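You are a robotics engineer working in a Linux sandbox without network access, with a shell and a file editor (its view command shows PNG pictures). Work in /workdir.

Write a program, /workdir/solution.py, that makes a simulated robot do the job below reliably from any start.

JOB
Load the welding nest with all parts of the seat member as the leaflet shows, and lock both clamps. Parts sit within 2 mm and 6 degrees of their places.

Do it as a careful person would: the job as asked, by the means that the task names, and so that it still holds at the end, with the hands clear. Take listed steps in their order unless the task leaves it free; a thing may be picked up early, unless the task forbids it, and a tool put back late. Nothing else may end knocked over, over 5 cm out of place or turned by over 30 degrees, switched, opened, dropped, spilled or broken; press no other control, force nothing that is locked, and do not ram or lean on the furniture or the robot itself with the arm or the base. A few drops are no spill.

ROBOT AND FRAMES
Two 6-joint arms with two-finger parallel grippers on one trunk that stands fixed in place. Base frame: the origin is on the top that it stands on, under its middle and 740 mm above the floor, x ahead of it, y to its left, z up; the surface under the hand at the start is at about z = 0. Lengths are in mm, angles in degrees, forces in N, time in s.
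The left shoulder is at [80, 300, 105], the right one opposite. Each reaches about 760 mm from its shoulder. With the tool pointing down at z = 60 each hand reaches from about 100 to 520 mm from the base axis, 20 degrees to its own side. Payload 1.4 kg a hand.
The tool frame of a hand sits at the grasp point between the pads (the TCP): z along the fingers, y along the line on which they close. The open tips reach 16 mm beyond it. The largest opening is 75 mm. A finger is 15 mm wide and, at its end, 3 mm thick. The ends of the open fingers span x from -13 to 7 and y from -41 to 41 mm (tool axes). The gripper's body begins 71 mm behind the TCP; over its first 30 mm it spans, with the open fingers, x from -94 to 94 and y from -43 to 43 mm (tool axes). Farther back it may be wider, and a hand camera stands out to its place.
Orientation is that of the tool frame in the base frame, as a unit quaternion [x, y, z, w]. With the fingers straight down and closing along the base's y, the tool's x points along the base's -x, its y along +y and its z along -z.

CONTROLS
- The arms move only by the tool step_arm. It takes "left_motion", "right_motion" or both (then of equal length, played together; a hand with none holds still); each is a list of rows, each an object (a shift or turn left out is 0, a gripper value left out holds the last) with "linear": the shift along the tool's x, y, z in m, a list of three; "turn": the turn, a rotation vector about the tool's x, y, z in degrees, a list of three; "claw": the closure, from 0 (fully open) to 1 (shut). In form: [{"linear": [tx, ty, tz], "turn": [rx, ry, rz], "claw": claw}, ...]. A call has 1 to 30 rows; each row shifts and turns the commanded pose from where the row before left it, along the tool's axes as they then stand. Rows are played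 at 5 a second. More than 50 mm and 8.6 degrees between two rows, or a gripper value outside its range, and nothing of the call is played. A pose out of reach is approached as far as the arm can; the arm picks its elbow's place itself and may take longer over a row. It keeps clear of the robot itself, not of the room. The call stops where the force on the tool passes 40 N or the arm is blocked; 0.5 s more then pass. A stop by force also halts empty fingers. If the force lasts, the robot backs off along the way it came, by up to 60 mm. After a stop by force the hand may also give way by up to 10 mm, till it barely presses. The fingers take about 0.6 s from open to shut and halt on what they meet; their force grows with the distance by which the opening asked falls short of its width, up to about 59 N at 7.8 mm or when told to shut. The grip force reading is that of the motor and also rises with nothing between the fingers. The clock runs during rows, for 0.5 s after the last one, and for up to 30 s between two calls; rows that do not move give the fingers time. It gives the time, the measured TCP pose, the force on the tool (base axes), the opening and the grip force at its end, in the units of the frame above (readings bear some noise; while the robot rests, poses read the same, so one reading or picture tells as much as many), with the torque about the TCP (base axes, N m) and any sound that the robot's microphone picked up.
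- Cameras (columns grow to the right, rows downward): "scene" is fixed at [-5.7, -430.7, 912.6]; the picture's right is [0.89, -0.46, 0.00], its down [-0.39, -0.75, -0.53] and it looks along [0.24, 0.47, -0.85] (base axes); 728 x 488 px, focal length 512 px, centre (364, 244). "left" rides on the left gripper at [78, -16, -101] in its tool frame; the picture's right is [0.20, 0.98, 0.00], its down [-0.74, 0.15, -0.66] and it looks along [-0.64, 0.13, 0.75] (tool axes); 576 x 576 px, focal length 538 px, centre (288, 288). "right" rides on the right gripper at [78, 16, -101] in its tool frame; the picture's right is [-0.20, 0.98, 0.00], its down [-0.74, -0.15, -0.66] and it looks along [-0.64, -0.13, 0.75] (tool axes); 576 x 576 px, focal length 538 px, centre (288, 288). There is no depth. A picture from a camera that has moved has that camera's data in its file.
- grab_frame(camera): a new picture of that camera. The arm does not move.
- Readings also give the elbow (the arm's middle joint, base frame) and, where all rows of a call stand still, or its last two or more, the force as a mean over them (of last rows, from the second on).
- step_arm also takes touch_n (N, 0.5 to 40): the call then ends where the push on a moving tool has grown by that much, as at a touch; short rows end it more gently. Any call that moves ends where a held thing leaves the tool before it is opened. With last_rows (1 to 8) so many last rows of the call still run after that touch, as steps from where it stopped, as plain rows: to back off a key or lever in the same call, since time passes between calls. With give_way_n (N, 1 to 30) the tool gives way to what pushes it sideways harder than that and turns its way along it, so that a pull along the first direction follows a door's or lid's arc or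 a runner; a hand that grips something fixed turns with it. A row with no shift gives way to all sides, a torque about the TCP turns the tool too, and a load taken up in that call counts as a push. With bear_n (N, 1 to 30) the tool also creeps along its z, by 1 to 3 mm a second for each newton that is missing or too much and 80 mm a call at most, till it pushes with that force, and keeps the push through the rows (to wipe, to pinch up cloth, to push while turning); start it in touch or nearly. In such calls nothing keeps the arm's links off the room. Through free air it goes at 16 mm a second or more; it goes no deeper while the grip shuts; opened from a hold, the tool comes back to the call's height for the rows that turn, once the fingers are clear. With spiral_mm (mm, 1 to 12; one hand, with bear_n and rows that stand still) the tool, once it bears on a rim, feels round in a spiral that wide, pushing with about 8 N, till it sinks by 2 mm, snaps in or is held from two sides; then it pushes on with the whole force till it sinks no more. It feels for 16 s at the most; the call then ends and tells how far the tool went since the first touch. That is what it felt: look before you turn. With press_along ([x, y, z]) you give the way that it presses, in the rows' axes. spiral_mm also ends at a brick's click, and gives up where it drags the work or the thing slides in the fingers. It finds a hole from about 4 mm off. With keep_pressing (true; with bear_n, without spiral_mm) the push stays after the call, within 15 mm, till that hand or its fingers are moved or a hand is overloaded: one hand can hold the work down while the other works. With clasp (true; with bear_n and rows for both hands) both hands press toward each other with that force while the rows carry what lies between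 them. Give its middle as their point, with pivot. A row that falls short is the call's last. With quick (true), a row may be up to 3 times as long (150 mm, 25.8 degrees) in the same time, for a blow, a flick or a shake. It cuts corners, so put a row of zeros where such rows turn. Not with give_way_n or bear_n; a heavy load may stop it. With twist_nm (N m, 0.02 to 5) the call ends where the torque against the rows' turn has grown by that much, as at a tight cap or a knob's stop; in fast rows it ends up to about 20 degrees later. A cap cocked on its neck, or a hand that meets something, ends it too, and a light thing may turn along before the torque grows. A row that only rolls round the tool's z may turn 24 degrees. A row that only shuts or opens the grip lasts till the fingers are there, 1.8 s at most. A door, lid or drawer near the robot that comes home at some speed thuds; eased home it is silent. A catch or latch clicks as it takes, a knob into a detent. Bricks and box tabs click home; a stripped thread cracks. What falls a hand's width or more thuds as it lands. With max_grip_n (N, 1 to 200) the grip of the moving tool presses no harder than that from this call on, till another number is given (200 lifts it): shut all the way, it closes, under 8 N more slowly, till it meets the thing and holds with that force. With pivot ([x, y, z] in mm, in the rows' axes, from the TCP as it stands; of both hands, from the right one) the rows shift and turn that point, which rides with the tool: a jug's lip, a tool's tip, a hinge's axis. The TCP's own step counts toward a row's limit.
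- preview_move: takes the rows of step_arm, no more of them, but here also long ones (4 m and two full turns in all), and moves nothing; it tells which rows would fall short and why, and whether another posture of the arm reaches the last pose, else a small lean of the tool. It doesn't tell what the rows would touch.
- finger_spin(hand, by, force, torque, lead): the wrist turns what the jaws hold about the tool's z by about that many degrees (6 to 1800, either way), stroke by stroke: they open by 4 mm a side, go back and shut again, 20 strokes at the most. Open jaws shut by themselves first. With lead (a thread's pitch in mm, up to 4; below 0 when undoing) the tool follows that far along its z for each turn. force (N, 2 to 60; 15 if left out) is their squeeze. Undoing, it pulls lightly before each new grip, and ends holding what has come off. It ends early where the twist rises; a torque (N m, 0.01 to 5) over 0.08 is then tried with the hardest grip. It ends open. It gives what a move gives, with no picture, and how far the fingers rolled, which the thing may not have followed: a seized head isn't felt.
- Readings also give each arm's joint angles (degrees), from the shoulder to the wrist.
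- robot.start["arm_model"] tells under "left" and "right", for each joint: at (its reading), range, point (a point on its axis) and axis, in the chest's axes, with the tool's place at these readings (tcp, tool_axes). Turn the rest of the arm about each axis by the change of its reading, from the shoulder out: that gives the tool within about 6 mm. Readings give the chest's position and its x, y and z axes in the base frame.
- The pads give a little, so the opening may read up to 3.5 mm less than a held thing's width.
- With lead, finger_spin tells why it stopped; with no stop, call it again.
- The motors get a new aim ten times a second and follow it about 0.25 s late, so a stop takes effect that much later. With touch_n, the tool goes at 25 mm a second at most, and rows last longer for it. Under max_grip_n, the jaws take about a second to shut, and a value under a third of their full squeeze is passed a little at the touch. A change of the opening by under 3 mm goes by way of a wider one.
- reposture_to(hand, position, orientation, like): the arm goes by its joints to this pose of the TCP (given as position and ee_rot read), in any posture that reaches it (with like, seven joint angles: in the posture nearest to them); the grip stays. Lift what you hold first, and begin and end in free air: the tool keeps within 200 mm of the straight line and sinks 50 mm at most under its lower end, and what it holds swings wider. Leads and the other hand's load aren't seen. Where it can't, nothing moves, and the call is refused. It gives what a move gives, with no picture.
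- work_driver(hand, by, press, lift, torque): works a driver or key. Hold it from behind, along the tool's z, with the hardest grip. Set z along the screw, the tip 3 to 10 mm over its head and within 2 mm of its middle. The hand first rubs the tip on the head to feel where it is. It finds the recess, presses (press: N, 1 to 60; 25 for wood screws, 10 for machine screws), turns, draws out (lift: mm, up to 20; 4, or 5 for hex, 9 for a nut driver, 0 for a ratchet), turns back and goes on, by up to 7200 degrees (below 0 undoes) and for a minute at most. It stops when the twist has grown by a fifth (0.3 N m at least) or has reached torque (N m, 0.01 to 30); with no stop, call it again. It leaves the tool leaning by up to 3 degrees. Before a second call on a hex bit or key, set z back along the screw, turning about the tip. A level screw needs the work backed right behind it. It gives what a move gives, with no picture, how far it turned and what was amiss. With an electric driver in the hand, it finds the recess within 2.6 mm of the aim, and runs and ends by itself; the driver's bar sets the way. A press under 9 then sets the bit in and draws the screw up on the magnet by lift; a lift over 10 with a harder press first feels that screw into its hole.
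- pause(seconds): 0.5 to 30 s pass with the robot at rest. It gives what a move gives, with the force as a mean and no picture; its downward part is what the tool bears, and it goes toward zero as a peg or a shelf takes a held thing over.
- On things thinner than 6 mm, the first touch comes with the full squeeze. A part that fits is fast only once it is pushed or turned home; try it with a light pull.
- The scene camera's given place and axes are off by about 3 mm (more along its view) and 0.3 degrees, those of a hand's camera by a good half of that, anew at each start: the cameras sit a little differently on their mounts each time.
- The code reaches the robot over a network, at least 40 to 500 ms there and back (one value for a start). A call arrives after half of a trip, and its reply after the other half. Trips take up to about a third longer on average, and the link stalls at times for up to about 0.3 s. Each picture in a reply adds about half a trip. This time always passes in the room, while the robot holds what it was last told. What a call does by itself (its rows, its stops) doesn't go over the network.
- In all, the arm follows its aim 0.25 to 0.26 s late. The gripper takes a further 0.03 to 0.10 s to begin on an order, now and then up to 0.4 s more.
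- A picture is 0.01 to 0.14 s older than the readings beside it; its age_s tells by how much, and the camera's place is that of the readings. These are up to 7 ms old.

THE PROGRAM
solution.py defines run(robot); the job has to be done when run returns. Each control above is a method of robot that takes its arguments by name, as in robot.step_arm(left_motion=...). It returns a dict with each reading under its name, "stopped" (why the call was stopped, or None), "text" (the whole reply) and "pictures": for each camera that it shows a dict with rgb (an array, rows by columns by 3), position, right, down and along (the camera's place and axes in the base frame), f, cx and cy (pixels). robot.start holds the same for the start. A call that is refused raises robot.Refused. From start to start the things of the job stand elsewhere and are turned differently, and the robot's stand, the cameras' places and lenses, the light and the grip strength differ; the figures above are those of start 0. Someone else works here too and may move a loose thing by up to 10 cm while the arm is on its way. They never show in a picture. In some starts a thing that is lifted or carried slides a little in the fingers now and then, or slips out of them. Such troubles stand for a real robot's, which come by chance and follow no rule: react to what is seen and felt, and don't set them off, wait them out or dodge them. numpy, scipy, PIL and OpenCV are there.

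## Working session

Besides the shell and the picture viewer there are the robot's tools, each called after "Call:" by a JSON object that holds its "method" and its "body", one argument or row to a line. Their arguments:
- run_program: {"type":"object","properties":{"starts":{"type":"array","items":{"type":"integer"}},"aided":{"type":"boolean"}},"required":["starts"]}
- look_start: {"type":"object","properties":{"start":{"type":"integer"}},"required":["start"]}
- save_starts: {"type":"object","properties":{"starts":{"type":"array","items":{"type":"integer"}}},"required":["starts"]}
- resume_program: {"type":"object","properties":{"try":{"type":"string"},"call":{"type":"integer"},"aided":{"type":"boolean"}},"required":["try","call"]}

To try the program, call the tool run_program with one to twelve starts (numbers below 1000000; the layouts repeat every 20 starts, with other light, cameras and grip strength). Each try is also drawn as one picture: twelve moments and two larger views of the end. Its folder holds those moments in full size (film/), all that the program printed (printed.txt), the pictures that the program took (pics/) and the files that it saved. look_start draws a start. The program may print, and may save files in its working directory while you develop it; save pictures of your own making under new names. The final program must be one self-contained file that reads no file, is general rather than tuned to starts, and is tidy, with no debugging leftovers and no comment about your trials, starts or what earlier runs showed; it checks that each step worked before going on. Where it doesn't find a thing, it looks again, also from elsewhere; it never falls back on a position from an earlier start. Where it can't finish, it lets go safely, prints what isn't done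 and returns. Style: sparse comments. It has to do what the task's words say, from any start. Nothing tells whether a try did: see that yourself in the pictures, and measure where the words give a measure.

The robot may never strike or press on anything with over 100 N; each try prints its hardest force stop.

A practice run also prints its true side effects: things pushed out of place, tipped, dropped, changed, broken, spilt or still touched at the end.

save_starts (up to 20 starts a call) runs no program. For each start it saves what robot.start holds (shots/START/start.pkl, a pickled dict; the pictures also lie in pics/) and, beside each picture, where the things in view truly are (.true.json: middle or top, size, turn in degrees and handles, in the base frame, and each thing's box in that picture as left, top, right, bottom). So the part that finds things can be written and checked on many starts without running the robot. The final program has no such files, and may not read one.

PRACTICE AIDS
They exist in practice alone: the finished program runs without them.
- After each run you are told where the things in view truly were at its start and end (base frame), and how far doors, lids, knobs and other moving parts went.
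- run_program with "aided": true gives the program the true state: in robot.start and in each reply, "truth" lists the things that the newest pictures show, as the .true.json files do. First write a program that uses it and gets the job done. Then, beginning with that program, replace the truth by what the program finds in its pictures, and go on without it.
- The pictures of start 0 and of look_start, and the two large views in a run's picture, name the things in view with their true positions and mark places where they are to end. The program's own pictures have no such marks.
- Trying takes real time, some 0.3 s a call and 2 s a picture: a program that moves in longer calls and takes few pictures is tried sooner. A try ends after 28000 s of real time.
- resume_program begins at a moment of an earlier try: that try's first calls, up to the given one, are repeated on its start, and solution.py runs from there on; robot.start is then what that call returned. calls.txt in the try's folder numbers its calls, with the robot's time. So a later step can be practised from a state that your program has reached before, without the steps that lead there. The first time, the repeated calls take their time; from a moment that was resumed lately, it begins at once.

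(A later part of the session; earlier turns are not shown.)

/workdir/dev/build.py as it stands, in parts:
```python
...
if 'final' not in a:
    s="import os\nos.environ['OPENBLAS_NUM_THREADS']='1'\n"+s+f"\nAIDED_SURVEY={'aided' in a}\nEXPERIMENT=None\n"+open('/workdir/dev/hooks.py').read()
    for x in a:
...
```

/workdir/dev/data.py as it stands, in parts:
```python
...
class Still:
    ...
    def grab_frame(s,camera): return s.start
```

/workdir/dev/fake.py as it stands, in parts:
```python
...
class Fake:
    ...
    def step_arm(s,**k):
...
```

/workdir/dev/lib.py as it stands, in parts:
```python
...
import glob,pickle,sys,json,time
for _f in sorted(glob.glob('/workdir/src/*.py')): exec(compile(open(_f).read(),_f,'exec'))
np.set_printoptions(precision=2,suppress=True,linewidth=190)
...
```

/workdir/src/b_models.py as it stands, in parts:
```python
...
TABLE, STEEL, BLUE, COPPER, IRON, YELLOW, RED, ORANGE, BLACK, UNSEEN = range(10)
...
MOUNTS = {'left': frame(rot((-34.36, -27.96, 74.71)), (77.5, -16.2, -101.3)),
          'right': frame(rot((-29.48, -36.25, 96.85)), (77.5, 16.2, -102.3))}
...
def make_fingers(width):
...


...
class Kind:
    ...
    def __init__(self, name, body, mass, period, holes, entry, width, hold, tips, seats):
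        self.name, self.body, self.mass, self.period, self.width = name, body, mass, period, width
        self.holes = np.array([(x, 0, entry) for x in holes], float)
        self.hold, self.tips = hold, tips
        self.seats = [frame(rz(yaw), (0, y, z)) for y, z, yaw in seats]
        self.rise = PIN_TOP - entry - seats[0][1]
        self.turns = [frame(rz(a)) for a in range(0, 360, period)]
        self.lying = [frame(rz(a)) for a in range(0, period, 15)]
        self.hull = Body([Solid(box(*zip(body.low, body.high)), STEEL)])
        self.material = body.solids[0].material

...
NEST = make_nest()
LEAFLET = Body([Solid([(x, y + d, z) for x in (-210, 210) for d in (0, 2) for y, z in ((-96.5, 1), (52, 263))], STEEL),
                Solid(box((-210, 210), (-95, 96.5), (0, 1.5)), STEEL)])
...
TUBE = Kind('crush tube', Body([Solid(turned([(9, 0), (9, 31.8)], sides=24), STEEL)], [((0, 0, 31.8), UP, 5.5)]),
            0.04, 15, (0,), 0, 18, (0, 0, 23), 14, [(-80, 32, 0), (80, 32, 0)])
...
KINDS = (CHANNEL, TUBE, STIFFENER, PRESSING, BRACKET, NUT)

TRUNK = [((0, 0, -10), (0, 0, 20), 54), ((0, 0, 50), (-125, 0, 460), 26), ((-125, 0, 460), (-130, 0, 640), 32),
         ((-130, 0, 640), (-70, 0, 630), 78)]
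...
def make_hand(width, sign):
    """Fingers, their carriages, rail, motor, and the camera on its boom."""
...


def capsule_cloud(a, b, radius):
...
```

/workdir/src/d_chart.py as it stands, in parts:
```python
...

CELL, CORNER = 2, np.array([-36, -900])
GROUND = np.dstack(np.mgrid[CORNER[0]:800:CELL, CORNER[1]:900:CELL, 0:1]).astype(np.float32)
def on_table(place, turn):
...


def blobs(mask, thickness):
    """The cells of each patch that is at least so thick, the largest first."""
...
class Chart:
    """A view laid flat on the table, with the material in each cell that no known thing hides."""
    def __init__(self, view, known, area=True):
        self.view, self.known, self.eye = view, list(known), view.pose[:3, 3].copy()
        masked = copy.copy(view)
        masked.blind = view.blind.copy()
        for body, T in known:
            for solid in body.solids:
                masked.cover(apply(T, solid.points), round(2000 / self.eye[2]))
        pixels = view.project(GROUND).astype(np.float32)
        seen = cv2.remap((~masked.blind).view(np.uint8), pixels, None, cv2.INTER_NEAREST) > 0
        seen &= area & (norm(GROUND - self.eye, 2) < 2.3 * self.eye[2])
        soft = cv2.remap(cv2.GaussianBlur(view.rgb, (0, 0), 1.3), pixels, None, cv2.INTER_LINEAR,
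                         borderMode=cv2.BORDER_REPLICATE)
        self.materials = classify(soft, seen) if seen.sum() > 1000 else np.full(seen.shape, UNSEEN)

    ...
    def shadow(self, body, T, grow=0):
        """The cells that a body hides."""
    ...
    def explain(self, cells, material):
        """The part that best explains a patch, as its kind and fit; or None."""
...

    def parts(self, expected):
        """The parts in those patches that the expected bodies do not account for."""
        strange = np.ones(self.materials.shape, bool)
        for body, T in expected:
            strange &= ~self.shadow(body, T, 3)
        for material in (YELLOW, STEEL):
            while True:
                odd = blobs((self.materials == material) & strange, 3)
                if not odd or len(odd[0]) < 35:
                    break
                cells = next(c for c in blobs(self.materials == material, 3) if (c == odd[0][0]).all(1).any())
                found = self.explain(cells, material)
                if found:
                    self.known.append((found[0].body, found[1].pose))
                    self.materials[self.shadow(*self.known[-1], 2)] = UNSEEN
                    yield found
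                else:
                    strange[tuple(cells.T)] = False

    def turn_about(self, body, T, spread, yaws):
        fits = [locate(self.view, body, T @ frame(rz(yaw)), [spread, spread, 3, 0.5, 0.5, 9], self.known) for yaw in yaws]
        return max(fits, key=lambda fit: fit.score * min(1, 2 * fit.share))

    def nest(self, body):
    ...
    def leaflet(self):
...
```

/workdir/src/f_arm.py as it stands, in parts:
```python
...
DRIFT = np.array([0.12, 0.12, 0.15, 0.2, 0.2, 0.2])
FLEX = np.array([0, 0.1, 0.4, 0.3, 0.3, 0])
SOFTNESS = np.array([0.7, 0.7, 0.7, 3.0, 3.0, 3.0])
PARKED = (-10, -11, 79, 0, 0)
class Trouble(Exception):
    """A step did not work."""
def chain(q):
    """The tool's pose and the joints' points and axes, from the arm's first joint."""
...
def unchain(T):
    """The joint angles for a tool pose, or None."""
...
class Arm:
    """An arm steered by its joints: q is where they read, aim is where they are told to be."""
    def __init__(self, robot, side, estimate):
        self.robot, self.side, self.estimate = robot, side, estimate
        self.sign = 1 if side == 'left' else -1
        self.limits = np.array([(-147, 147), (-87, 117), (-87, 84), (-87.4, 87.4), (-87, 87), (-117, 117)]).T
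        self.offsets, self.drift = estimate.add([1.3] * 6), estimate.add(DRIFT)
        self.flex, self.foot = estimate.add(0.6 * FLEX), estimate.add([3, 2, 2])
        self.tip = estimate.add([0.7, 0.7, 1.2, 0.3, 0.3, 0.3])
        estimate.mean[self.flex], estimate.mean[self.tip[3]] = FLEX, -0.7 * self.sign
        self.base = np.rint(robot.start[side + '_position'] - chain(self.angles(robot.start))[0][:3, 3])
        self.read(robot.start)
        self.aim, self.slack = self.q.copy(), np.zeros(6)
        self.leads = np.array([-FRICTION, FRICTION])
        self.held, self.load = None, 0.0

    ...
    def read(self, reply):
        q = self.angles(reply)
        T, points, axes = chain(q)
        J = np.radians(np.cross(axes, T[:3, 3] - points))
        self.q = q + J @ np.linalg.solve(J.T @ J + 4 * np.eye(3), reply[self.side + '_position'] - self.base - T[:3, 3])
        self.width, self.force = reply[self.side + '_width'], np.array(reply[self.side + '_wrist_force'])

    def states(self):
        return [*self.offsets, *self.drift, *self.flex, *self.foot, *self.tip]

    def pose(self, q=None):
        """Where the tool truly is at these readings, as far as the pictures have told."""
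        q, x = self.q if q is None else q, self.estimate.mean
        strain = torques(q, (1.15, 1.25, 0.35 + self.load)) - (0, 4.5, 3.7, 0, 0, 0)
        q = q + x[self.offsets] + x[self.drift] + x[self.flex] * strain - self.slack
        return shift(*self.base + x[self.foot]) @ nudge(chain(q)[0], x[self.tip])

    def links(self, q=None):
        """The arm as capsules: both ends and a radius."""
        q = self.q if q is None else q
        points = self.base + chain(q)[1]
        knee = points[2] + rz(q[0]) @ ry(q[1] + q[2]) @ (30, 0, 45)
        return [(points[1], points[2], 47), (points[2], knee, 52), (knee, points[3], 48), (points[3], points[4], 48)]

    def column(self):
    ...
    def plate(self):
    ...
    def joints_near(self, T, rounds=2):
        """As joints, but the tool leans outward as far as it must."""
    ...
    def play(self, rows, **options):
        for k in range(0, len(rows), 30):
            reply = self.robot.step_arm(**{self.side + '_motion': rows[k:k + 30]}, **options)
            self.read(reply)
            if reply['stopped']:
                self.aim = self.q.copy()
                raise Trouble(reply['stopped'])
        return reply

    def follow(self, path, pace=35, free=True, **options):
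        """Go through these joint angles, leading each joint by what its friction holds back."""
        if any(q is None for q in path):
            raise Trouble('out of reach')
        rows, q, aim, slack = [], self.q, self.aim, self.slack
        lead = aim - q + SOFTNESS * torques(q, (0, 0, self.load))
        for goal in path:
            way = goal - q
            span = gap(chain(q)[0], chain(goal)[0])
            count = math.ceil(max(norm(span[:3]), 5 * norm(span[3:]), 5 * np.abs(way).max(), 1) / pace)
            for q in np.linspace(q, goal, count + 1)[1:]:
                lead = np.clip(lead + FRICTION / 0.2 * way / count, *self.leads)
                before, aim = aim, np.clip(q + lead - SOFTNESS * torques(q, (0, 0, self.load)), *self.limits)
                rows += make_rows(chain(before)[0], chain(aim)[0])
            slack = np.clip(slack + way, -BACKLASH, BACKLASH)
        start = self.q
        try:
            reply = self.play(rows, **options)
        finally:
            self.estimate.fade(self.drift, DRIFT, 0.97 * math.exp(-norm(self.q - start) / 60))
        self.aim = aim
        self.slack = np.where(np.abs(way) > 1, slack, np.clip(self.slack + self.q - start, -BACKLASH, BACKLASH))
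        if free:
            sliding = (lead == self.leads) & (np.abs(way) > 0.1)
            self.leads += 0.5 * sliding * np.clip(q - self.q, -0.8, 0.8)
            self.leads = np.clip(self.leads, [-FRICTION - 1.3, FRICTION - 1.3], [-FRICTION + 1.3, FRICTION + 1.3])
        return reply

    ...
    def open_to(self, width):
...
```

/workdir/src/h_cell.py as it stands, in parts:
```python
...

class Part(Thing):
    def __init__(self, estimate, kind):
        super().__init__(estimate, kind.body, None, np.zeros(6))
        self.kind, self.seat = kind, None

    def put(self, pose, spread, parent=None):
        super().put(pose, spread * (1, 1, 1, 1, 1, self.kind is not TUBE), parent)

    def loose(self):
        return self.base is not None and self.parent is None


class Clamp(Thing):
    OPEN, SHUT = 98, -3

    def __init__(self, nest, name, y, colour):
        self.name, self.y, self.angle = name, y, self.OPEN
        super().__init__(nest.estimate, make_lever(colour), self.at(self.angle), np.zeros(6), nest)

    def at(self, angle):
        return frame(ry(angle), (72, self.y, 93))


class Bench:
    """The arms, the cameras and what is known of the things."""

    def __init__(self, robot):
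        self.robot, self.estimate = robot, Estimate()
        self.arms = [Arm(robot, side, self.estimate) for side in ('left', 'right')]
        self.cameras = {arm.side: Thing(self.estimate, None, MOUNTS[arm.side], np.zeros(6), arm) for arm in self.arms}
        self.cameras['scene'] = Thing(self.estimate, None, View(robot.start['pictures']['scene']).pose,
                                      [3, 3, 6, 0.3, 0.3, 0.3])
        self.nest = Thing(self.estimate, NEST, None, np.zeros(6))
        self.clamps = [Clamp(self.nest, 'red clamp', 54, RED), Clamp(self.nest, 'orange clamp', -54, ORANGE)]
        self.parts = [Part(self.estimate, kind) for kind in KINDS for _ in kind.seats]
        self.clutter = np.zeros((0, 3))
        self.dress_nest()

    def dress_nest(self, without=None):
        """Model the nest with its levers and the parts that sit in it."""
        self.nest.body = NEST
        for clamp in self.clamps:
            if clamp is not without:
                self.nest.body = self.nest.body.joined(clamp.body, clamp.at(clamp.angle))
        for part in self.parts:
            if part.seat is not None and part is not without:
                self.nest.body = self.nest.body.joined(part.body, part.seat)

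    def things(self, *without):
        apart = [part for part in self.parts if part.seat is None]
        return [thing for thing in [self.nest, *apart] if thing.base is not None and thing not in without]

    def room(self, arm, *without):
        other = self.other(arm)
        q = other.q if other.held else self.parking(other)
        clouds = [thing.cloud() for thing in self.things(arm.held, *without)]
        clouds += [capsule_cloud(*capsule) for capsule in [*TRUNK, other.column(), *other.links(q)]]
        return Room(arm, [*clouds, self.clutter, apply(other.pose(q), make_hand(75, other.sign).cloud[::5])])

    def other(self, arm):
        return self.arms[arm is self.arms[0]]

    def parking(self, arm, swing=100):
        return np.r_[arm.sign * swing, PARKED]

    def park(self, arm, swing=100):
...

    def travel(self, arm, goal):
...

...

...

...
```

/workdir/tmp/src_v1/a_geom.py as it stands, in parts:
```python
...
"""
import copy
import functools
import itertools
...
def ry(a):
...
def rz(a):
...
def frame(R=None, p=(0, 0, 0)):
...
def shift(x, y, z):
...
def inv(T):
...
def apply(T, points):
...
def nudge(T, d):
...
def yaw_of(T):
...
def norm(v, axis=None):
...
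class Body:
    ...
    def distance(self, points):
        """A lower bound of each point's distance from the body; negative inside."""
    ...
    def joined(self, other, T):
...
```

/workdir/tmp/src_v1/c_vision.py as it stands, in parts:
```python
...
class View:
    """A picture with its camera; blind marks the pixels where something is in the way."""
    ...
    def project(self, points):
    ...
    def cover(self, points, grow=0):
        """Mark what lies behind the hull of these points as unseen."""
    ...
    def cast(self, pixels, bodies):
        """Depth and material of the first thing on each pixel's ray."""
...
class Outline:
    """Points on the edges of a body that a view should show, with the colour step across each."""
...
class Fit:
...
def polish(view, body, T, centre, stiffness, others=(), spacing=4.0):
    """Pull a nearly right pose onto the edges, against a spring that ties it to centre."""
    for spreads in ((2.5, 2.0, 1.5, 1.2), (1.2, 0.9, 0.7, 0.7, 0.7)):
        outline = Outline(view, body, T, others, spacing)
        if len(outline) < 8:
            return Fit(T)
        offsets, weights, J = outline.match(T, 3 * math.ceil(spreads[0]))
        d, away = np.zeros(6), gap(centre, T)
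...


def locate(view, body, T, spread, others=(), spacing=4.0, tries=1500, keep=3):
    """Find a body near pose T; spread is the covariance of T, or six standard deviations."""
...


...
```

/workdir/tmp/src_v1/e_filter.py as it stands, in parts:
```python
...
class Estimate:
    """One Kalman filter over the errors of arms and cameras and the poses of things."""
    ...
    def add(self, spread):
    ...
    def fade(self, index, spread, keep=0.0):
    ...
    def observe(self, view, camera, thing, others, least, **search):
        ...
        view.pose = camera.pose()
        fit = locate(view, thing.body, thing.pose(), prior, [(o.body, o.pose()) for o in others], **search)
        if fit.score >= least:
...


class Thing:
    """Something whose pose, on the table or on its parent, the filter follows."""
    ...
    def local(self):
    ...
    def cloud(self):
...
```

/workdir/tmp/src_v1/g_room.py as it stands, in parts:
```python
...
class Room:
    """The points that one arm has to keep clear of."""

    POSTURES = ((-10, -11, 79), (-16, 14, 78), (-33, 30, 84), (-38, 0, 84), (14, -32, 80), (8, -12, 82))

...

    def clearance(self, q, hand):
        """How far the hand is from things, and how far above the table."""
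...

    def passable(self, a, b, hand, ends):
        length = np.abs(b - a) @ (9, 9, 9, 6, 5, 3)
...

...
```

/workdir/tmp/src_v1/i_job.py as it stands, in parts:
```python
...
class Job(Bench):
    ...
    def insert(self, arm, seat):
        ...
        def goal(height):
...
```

View /workdir/tmp/m.png

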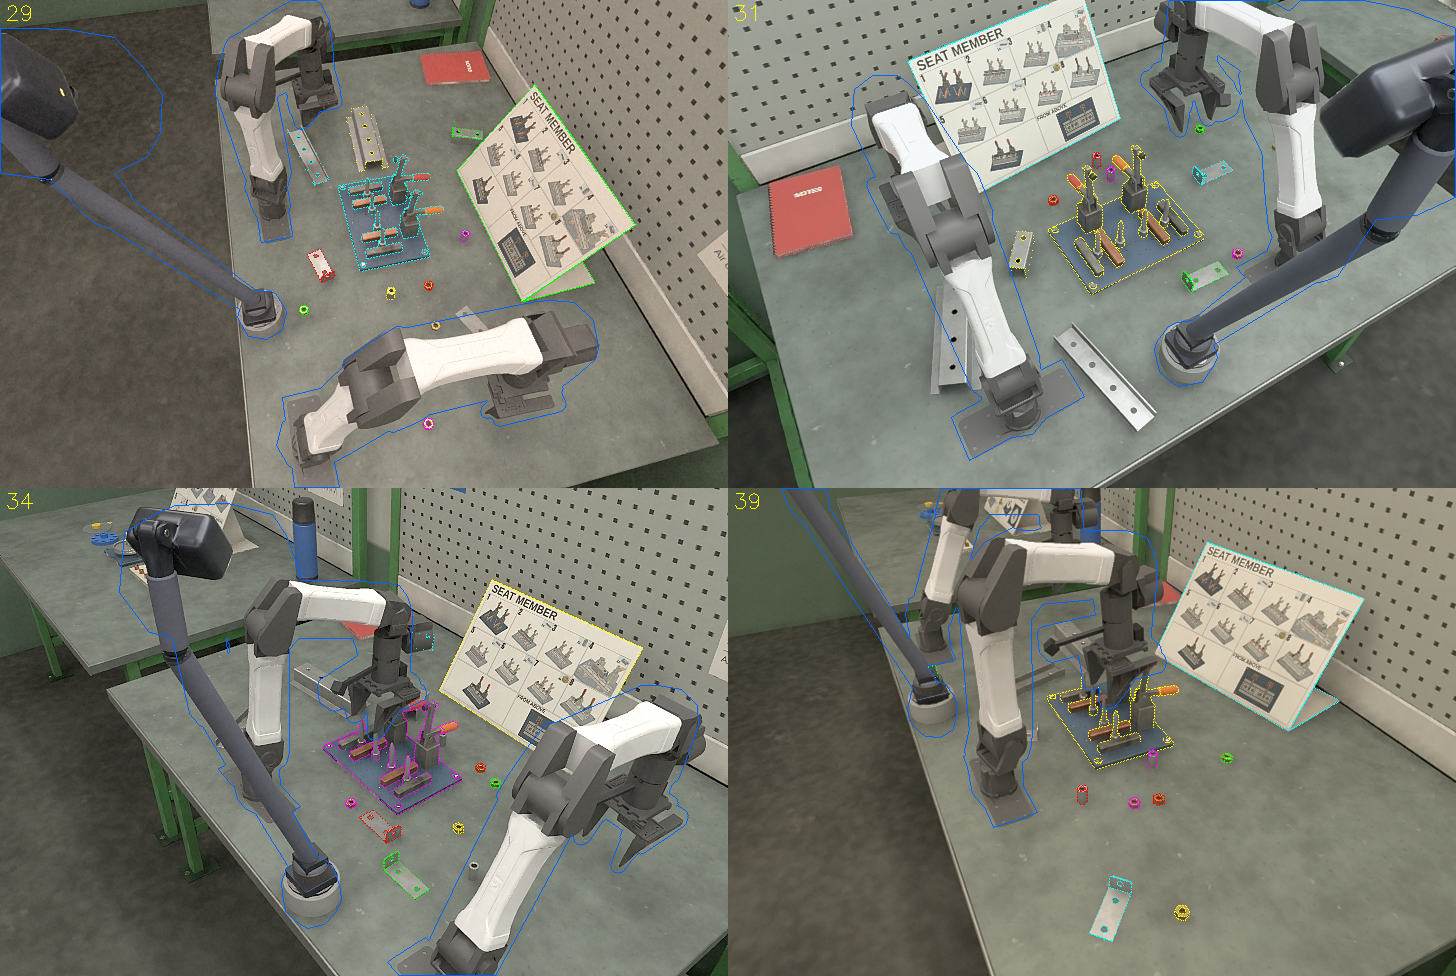

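```bash
cd /workdir; tail -22 runs/012_start4/log.txt | cut -c1-200 | grep -v '^ *\^' | head -30; grep -n -A12 "LOAD flanged" runs/012_start4/log.txt | cut -c1-200; cat runs/012_start4/pics/$(ls runs/012_start4/pics | grep left.json | tail -1); grep -h "REPLY" runs/012_start*/log.txt | cut -d']' -f2- | cut -c1-260 | sort | uniq -c | sort -rn | head
```

```text
                ~~~^^^^^^^^^^
  File "solution.py", line 1191, in load
    self.insert(arm, target)
    ~~~~~~~~~~~^^^^^^^^^^^^^
  File "solution.py", line 1304, in <lambda>
    old=getattr(cls,name,None);setattr(cls,name,lambda s,*a,**k:f(old,s,*a,**k))
                                                                ~^^^^^^^^^^^^^^
  File "solution.py", line 1361, in _
    try: return old(s,*a,**k)
                ~~~^^^^^^^^^^
  File "solution.py", line 1143, in insert
    self.travel(arm, arm.joints_near(goal(PIN_TOP + 22 - seat[2, 3])))
    ~~~~~~~~~~~^^^^^^^^^^^^^^^^^^^^^^^^^^^^^^^^^^^^^^^^^^^^^^^^^^^^^^^
  File "solution.py", line 923, in travel
    arm.follow(self.room(arm).route(goal, hand), 28 if arm.held else 40)
               ~~~~~~~~~~~~~~~~~~~~^^^^^^^^^^^^
  File "solution.py", line 825, in route
    raise Trouble('no free way')
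<run_path>.Trouble: no free way

[203 t227 c21] left offsets [-1.1 -0.4  0.9  0.5  2.2  0. ] flex [0.  0.5 0.6 3.4 2.9 0. ] foot [ 3.6  0.8 -1.3] tip [ 0.2  0.3 -0.8 -0.3  0.4 -0.1] leads [-0.5 -1.  -1.2 -1.4 -1.3 -1.2  0.3  1.8  0.7
[203 t227 c21] right offsets [0. 0. 0. 0. 0. 0.] flex [0. 1. 4. 3. 3. 0.] foot [0. 0. 0.] tip [0.  0.  0.  0.7 0.  0. ] leads [-0.6 -1.2 -1.1 -1.2 -1.1 -1.   0.4  1.1  1.2  1.2  1.1  0.8]
155:[187 t207 c16] LOAD flanged pressing 
156-[187 t207 c17]   plan pressing [354.1 663.7   0.    0.    0.  -96.6] 3 left (0, 0, 16, 0) q [ 52.   40.7 -20.4  54.3   5.9 -31.3] give 2
157-[190 t215 c17]     see pressing 0.75 n767 d [ 3.9  0.2  2.1 -1.3  0.4 -0.1] vs truth [ 4.7 -0.7  1.3] tilt 0
158-[190 t215 c17] PICK left    
159-[192 t218 c17]     settle 1.7/2.5 in 0
160-[193 t218 c18]     see pressing 0.70 n875 d [-0.2 -0.8  0.4 -0.7  0.2  0.2] vs truth [ 5.6 -0.6  1.5] tilt 0
161-[196 t221 c18]     settle 1.4/1.5 in 2
162-[197 t221 c18]     see pressing 0.53 n696 d [-1.7 -1.9  1.  -0.4  0.2  0.3] vs truth [5.5 0.1 1.6] tilt 0
163-[200 t224 c18]     settle 1.2/1.2 in 3
164-[201 t225 c18]     width 50.7
165-[203 t227 c18]     see pressing 0.53 n601 d [ 0.2 -0.3  0.4 -2.4 -0.1 -0. ] vs truth [3.7 0.2 2.1] tilt 1
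166-[203 t227 c18] INSERT left 
167-[203 t227 c21]   TROUBLE in insert : no free way
{"position": [357.2, 547.3, 170.8], "right": [-0.9874, -0.109, -0.1146], "down": [-0.155, 0.5228, 0.8382], "along": [-0.0314, 0.8455, -0.5331], "f": 538.2, "cx": 288.0, "cy": 288.0, "age_s": 0.037}      1    REPLY stopped in row 4 (left hand): the force on the tool passed its limit at 52 N (the readings are from after the stop); the commanded pose is now the measured one ['stops so far: 1, the hardest at 52 N', 'stopped in row 4 (left hand): the force on the to
```

```bash
cd /workdir; python3 - <<'E'
def sub(p,*pairs):
    p='/workdir/src/'+p;s=open(p).read()
    for a,b in zip(pairs[::2],pairs[1::2]):
        assert s.count(a)==1,(p,a,s.count(a));s=s.replace(a,b)
    open(p,'w').write(s)
open('/workdir/dev/ed.py','w').write('''def sub(p,*pairs):
    p=p if '/' in p else '/workdir/src/'+p;s=open(p).read()
    for a,b in zip(pairs[::2],pairs[1::2]):
        assert s.count(a)==1,(p,a,s.count(a));s=s.replace(a,b)
    open(p,'w').write(s)
def between(p,a,b,new):
    p=p if '/' in p else '/workdir/src/'+p;s=open(p).read();assert s.count(a)==1,(a,s.count(a));i=s.index(a);j=s.index(b,i+1) if b else len(s)
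    open(p,'w').write(s[:i]+new+s[j:])
''')
import sys;sys.path.insert(0,'/workdir/dev');from ed import *
sub('d_chart.py',"np.array([-36, -900])","np.array([-100, -900])",
"seen &= area & (norm","seen &= area & (GROUND[..., 0] > -38) & (norm")
between('d_chart.py',"    def parts(self, expected)","    def turn_about",'''    def parts(self):
        found = []
        for material in (YELLOW, STEEL):
            untried = np.ones(self.materials.shape, bool)
            while True:
                patches = blobs((self.materials == material) & untried, 3)
                if not patches or len(patches[0]) < 35:
                    break
                find = self.explain(patches[0], material)
                if find:
                    found.append(find)
                    self.known.append((find[0].body, find[1].pose))
                    self.materials[self.shadow(*self.known[-1], 2)] = UNSEEN
                else:
                    untried[tuple(patches[0].T)] = False
        return found

''')
sub('b_models.py',"TRUNK = [((0, 0, -10), (0, 0, 20), 54), ((0, 0, 50), (-125, 0, 460), 26)","TRUNK = [((0, 0, -10), (0, 0, 35), 57), ((0, 0, 50), (-125, 0, 460), 32)")
sub('f_arm.py',"FLEX = np.array([0, 0.1, 0.4, 0.3, 0.3, 0])","WOBBLE = np.array([1.2, 1.2, 1.2, 0.4, 0.4, 0.4])\nFLEX = np.array([0, 0.1, 0.1, 0.4, 0.2, 0])",
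"""        self.flex, self.foot = estimate.add(0.6 * FLEX), estimate.add([3, 2, 2])
        self.tip = estimate.add([0.7, 0.7, 1.2, 0.3, 0.3, 0.3])
""","""        self.flex, self.foot = estimate.add([0, 0.08, 0.2, 0.4, 0.35, 0]), estimate.add([6, 3, 4])
        self.tip, self.wobble = estimate.add([1, 1, 2.5, 0.5, 0.5, 0.6]), estimate.add(WOBBLE)
""","*self.foot, *self.tip]","*self.foot, *self.tip, *self.wobble]","nudge(chain(q)[0], x[self.tip])","nudge(chain(q)[0], x[self.tip] + x[self.wobble])",
"""        points = self.base + chain(q)[1]
        knee = points[2] + rz(q[0]) @ ry(q[1] + q[2]) @ (30, 0, 45)
        return [(points[1], points[2], 47), (points[2], knee, 52), (knee, points[3], 48), (points[3], points[4], 48)]
""","""        _, points, axes = chain(q)
        _, shoulder, elbow, wrist, hand, _ = self.base + points
        bend = elbow + rz(q[0]) @ ry(q[1] + q[2]) @ (30, 0, 45)
        return [(shoulder, elbow, 47), (elbow, bend, 52), (bend, wrist, 48), (wrist, hand, 48), (hand, hand + 45 * axes[4], 42)]
""","""            self.estimate.fade(self.drift, DRIFT, 0.97 * math.exp(-norm(self.q - start) / 60))
""","""            self.estimate.fade(self.drift, DRIFT, 0.97 * math.exp(-norm(self.q - start) / 60))
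            self.estimate.fade(self.wobble, WOBBLE, math.exp(-norm(self.q - start) / 60))
""","""        start = self.q
        try:
            reply = self.play(rows, **options)
""","""        start = self.q
        try:
            reply = self.play(rows + [{}] * (4 if np.abs(way).max() > 1.5 else 1), **options)
""","""            reply = self.robot.step_arm(**{self.side + '_motion': rows[k:k + 30]}, **options)
            self.read(reply)
            if reply['stopped']:
                self.aim = self.q.copy()
                raise Trouble(reply['stopped'])
        return reply
""","""            try:
                reply = self.robot.step_arm(**{self.side + '_motion': rows[k:k + 30]}, **options)
            except self.robot.Refused as refusal:
                raise Trouble(str(refusal)) from refusal
            self.read(reply)
            self.heard += reply['text'].count('click')
            if reply['stopped']:
                self.aim, self.adrift = self.q.copy(), True
                raise Trouble(reply['stopped'])
        return reply

    def anchor(self):
        \"\"\"After a stop the commanded pose is known only roughly, so command it outright.\"\"\"
        T = chain(self.aim)[0]
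        with contextlib.suppress(self.robot.Refused):
            self.read(self.robot.reposture_to(hand=self.side, position=(self.base + T[:3, 3]).tolist(), like=self.posture,
                                              orientation=Rotation.from_matrix(T[:3, :3]).as_quat().tolist()))
            self.adrift = False
""","self.held, self.load = None, 0.0","self.held, self.load, self.adrift, self.heard = None, 0.0, False, 0",
"        self.width, self.force =","        self.posture = list(reply[self.side + '_joint angles'])\n        self.width, self.force =")
sub('a_geom.py',"import copy\n","import contextlib\nimport copy\n")
between('g_room.py',"    def passable","",'''    def passable(self, a, b, hand, ends, margin):
        length = np.abs(b - a) @ (9, 9, 9, 6, 5, 3)
        s = 0
        while s < length:
            q = a + (b - a) * s / length
            need = min(margin, *(gap_there - 2 + margin * np.abs(q - end).max() / 30 for end, gap_there in ends))
            spare = min(self.clearance(q, hand)) - need
            if spare < 0:
                return False
            s += 20 + 1.5 * spare
        return True

    def route(self, goal, hand):
        start = self.arm.q
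        ends = [(q, min(self.clearance(q, hand))) for q in (start, goal)]
        nodes = [start, goal]
        for q, lift in itertools.product((start, goal), (40, 90, 150)):
            T = self.arm.pose(q)
            nodes += [self.arm.joints_near(X, 1) for X in (shift(0, 0, lift) @ T, T @ shift(0, 0, -lift))]
        swings, rolls = (start[0], (start[0] + goal[0]) / 2, goal[0]), (start[5], goal[5])
        nodes += [np.r_[swing, posture, 0, roll] for swing in swings for posture in self.POSTURES for roll in rolls]
        nodes = np.array([q for q in nodes if q is not None])
        for margin in (28, 16, 6):
            lengths, checked = norm((nodes[:, None] - nodes) * (1.5, 1.5, 1.5, 1, 1, 0.5), 2) + 8, set()
            while (before := dijkstra(lengths, indices=0, return_predecessors=True)[1])[1] >= 0:
                path = [1]
                while path[0]:
                    path.insert(0, before[path[0]])
                for a, b in sorted(set(zip(path, path[1:])) - checked):
                    if not self.passable(nodes[a], nodes[b], hand, ends, margin):
                        lengths[a, b] = lengths[b, a] = 0
                        break
                    checked.add((a, b))
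                else:
                    return list(nodes[path[1:]])
        raise Trouble('no free way')
''')
sub('g_room.py',"(14, -32, 80), (8, -12, 82))","(14, -32, 80), (8, -12, 82), (-5, -35, 84))")
between('h_cell.py',"class Part(Thing)","class Clamp",'''class Part(Thing):
    def __init__(self, estimate, kind):
        super().__init__(estimate, kind.body, None, np.zeros(6))
        self.kind, self.seat, self.score = kind, None, 0.0

    def put(self, pose, spread, parent=None):
        super().put(pose, np.multiply(spread, (1, 1, 1, 1, 1, self.kind is not TUBE)), parent)

    def overlaps(self, kind, pose):
        between = inv(self.pose()) @ pose
        return min(self.kind.hull.distance(apply(between, kind.core)).min(),
                   kind.hull.distance(apply(inv(between), self.kind.core)).min()) < 0


''')
sub('b_models.py',"        self.material = body","        self.core = np.linspace((body.low[0] + 9, 0, 5), (body.high[0] - 9, 0, 5), 15)\n        self.material = body")
between('h_cell.py',"class Bench","",'''class Bench:
    """The arms, the cameras and what is known of the things. Doubt marks where unknown things may lie."""

    LOOKOUTS = ((-8, 22, 85), (15, -4, 85), (38, -38, 85))

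    def __init__(self, robot):
        self.robot, self.estimate = robot, Estimate()
        self.arms = [Arm(robot, side, self.estimate) for side in ('left', 'right')]
        self.cameras = {arm.side: Thing(self.estimate, None, MOUNTS[arm.side], np.zeros(6), arm) for arm in self.arms}
        self.cameras['scene'] = Thing(self.estimate, None, View(robot.start['pictures']['scene']).pose,
                                      [3, 3, 10, 0.3, 0.3, 0.3])
        self.nest, self.leaflet = (Thing(self.estimate, body, None, np.zeros(6)) for body in (NEST, LEAFLET))
        self.clamps = [Clamp(self.nest, 'red clamp', 54, RED), Clamp(self.nest, 'orange clamp', -54, ORANGE)]
        self.parts, self.phantoms, self.aligned = [], [], set()
        self.area, self.doubt = True, np.ones(GROUND.shape[:2], np.float32)
        self.dress_nest()

    def dress_nest(self, without=None):
        """Model the nest with its levers and the parts that sit in it."""
        self.nest.body = NEST
        for clamp in self.clamps:
            if clamp is not without:
                self.nest.body = self.nest.body.joined(clamp.body, clamp.at(clamp.angle))
        for part in self.parts:
            if part.seat is not None and part is not without:
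                self.nest.body = self.nest.body.joined(part.body, part.seat)

    def things(self, *without):
        apart = [part for part in self.parts if part.seat is None]
        return [thing for thing in [self.nest, self.leaflet, *apart] if thing.base is not None and thing not in without]

    def bodies(self, *without):
        return [(thing.body, thing.pose()) for thing in self.things(*without)]

    def loose(self, *kinds):
        return [part for part in self.parts if part.parent is None and part.kind in (kinds or KINDS)]

    def room(self, arm, *without):
        other = self.other(arm)
        q = other.q if other.held else self.parking(other)
        clouds = [thing.cloud() for thing in self.things(arm.held, *without)]
        clouds += [capsule_cloud(*capsule) for capsule in [*TRUNK, other.column(), *other.links(q)]]
        return Room(arm, [*clouds, arm.plate(), other.plate(), apply(other.pose(q), make_hand(75, other.sign).cloud[::5])])

    def other(self, arm):
        return self.arms[arm is self.arms[0]]

    def parking(self, arm):
        return np.r_[arm.sign * 100, PARKED]

    def park(self, arm):
        if np.abs(arm.q - self.parking(arm)).max() > 6:
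            self.travel(arm, self.parking(arm))

    def travel(self, arm, goal):
        if goal is None:
            raise Trouble('out of reach')
        hand = make_hand(round(arm.width), arm.sign)
        if arm.held:
            hand = hand.joined(arm.held.kind.hull, arm.held.local())
        arm.follow(self.room(arm).route(goal, hand), 28 if arm.held else 40)

    def look(self, name):
        camera = self.cameras[name]
        view = View(self.robot.grab_frame(camera=name)['pictures'][name])
        if camera.parent:
            camera.parent.reckon(view.pose @ inv(MOUNTS[name]))
        view.camera, view.pose = camera, camera.pose()
        for capsule in TRUNK:
            view.cover(capsule_cloud(*capsule))
        for arm in self.arms:
            own = arm.side == name
            hand = make_fingers(round(arm.width)) if own else make_hand(round(arm.width), arm.sign)
            for solid in hand.solids:
                view.cover(apply(arm.pose(), solid.points), 5)
            if own:
                view.blind[500:] = True
            for a, b, radius in [] if own else arm.links():
                view.cover(capsule_cloud(a, b, radius + 8))
            view.cover(capsule_cloud(*arm.column()))
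            view.cover(arm.plate())
        return view

    def observe(self, view, thing, least=0.5, **search):
        return self.estimate.observe(view, view.camera, thing, self.bodies(thing), least, **search)

    def find_fingers(self, arm):
        """Measure how the hand's camera sits on its mount."""
        view = View(self.robot.grab_frame(camera=arm.side)['pictures'][arm.side], MOUNTS[arm.side])
        view.blind[400:] = True
        fit = locate(view, make_fingers(round(arm.width)), np.eye(4), [1.5, 1.5, 1.5, 0.1, 0.1, 0.1])
        self.cameras[arm.side].base = inv(fit.pose) @ MOUNTS[arm.side]

    def in_sight(self, view, thing):
        outline = Outline(view, thing.body, thing.pose(), self.bodies(thing))
        return len(outline), len(outline) / outline.possible

    def see_nest(self, view):
        return self.in_sight(view, self.nest)[0] > 60 and self.observe(view, self.nest, 0.42).score >= 0.42

    def admit(self, view, thing, fit):
        if fit.score > 0.55:
            thing.put(frame(rz(yaw_of(fit.pose)), fit.pose[:3, 3] * (1, 1, 0)), on_table(12, 3))
            self.observe(view, thing, 0.42, start=fit.pose)

    def forget(self, part):
        self.parts.remove(part)
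        self.doubt += self.area * 3 * np.exp(-(norm(GROUND - part.pose()[:3, 3] * (1, 1, 0), 2) / 120) ** 2)

    def review(self, view):
        """Check the things on the table against a view, and take in new ones."""
        close = view.camera.parent is not None
        if self.nest.base is None:
            self.admit(view, self.nest, Chart(view, []).nest(self.nest.body))
            if self.nest.base is None:
                return
            self.area = norm(GROUND - self.nest.pose()[:3, 3], 2) < 600
        else:
            self.see_nest(view)
        if self.leaflet.base is None and not close:
            self.admit(view, self.leaflet, Chart(view, self.bodies()).leaflet())
        for part in sorted(self.loose(), key=lambda part: -part.kind.mass):
            count, share = self.in_sight(view, part)
            if share > 0.35 and norm(part.pose()[:3, 3] - view.pose[:3, 3]) < 2.3 * view.pose[2, 3]:
                score = self.observe(view, part).score
                if score > 0.5:
                    part.score = score
                elif share > 0.7 or count > 120:
                    self.forget(part)
                    self.phantoms += [part] * close
        chart = Chart(view, self.bodies(*self.loose()), self.area)
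        for kind, fit in chart.parts():
            rivals = [part for part in self.loose() if part.overlaps(kind, fit.pose)]
            known = any(p.kind is kind and kind.apart(p.pose(), fit.pose) < 12 for p in rivals + self.phantoms * (not close))
            if not known and all(fit.score > part.score + 0.03 for part in rivals):
                self.parts = [part for part in self.parts if part not in rivals] + [Part(self.estimate, kind)]
                self.parts[-1].score = fit.score
                self.admit(view, self.parts[-1], fit)
        self.doubt *= self.area & (chart.materials != TABLE)

    def best_lookout(self, arms, points, weights):
        """The arm and posture from which a hand's camera sees the most of these points, and which it sees."""
        options, fixed = [], self.bodies(*self.loose())
        for arm, swing, posture, lean in itertools.product(arms, range(-135, 136, 15), self.LOOKOUTS, (0, -25, 25)):
            q = np.r_[swing, posture, lean, 0]
            view = View(self.robot.start['pictures'][arm.side], arm.pose(q) @ MOUNTS[arm.side])
            pixels = view.project(points)
            seen = (np.abs(pixels - (288, 370)) < (250, 115)).all(1) | (np.abs(pixels - 288) < (90, 200)).all(1)
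            seen[seen] = view.cast(pixels[seen], fixed)[0] > (points[seen] - view.pose[:3, 3]) @ view.pose[:3, 2] - 10
            clear = seen * np.interp(norm(points - view.pose[:3, 3], 1) / view.pose[2, 3], (1.9, 2.2, 4), (1, 0.1, 0))
            options.append((clear @ weights, arm, q, clear))
        for gain, arm, q, clear in sorted(options, key=lambda option: -option[0]):
            if min(self.room(arm).clearance(q, make_hand(75, arm.sign))) > 35:
                return arm, q, clear
        raise Trouble('no place to look from')

    def look_from(self, arm, q):
        self.park(self.other(arm))
        self.travel(arm, q)
        arm.open_to(75)
        return self.look(arm.side)

    def align(self, arm):
        """Before an arm's first work, learn its errors from views of the nest."""
        points = self.nest.cloud()[::10]
        weights = np.ones(len(points))
        for _ in range(3):
            if arm in self.aligned:
                break
            _, q, clear = self.best_lookout([arm], points, weights)
            weights *= 1 - 0.9 * clear
            if self.see_nest(self.look_from(arm, q)):
                self.aligned.add(arm)

    def search(self, done, looks):
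        """Look over the table, and then from wherever the most doubt can be cleared, until done."""
        self.review(self.look('scene'))
        for _ in range(looks):
            if done():
                break
            doubt = cv2.blur(self.doubt, (10, 10))[5::10, 5::10]
            arm, q, clear = self.best_lookout(self.arms, GROUND[5::10, 5::10][doubt > 0.05], doubt[doubt > 0.05])
            if clear @ doubt[doubt > 0.05] < 2:
                break
            if self.nest.base is not None:
                self.align(arm)
            left = np.ones_like(doubt)
            left[doubt > 0.05] -= 0.85 * clear
            self.doubt *= np.kron(left, np.ones((10, 10)))
            self.review(self.look_from(arm, q))
            if not done():
                self.review(self.look('scene'))
''')
sub('e_filter.py',"prior, [(o.body, o.pose()) for o in others], **search)","prior, others, **search)")
sub('c_vision.py',"tries=1500, keep=3):","tries=1500, keep=3, start=None):","""    outline = Outline(view, body, T, others, spacing)
    if len(outline) < 8:
        return Fit(T)
    pixels""","""    if start is not None:
        return polish(view, body, start, T, stiffness, others, spacing)
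    outline = Outline(view, body, T, others, spacing)
    if len(outline) < 8:
        return Fit(T)
    pixels""")
sub('f_arm.py',"    def states(self):","""    def reckon(self, tool):
        q = unchain(shift(*-self.base) @ tool)
        if q is not None and np.abs(q - self.q).max() < 3:
            self.q = q

    def states(self):""")
E
grep -n "view.rgb\|self.rgb" src/*.py
```

```text
src/c_vision.py:13:        self.rgb = np.asarray(picture['rgb'], np.float32)
src/c_vision.py:14:        self.height, self.width = self.rgb.shape[:2]
src/c_vision.py:75:            soft = cv2.GaussianBlur(self.rgb, (0, 0), blur)
src/c_vision.py:151:            view.cache['soft'] = cv2.GaussianBlur(view.rgb, (0, 0), 0.7) @ OPPONENT
src/d_chart.py:45:        soft = cv2.remap(cv2.GaussianBlur(view.rgb, (0, 0), 1.3), pixels, None, cv2.INTER_LINEAR,
src/d_chart.py:139:        bright = cv2.blur(self.view.rgb.min(2), (5, 5)) * ~self.view.blind
```

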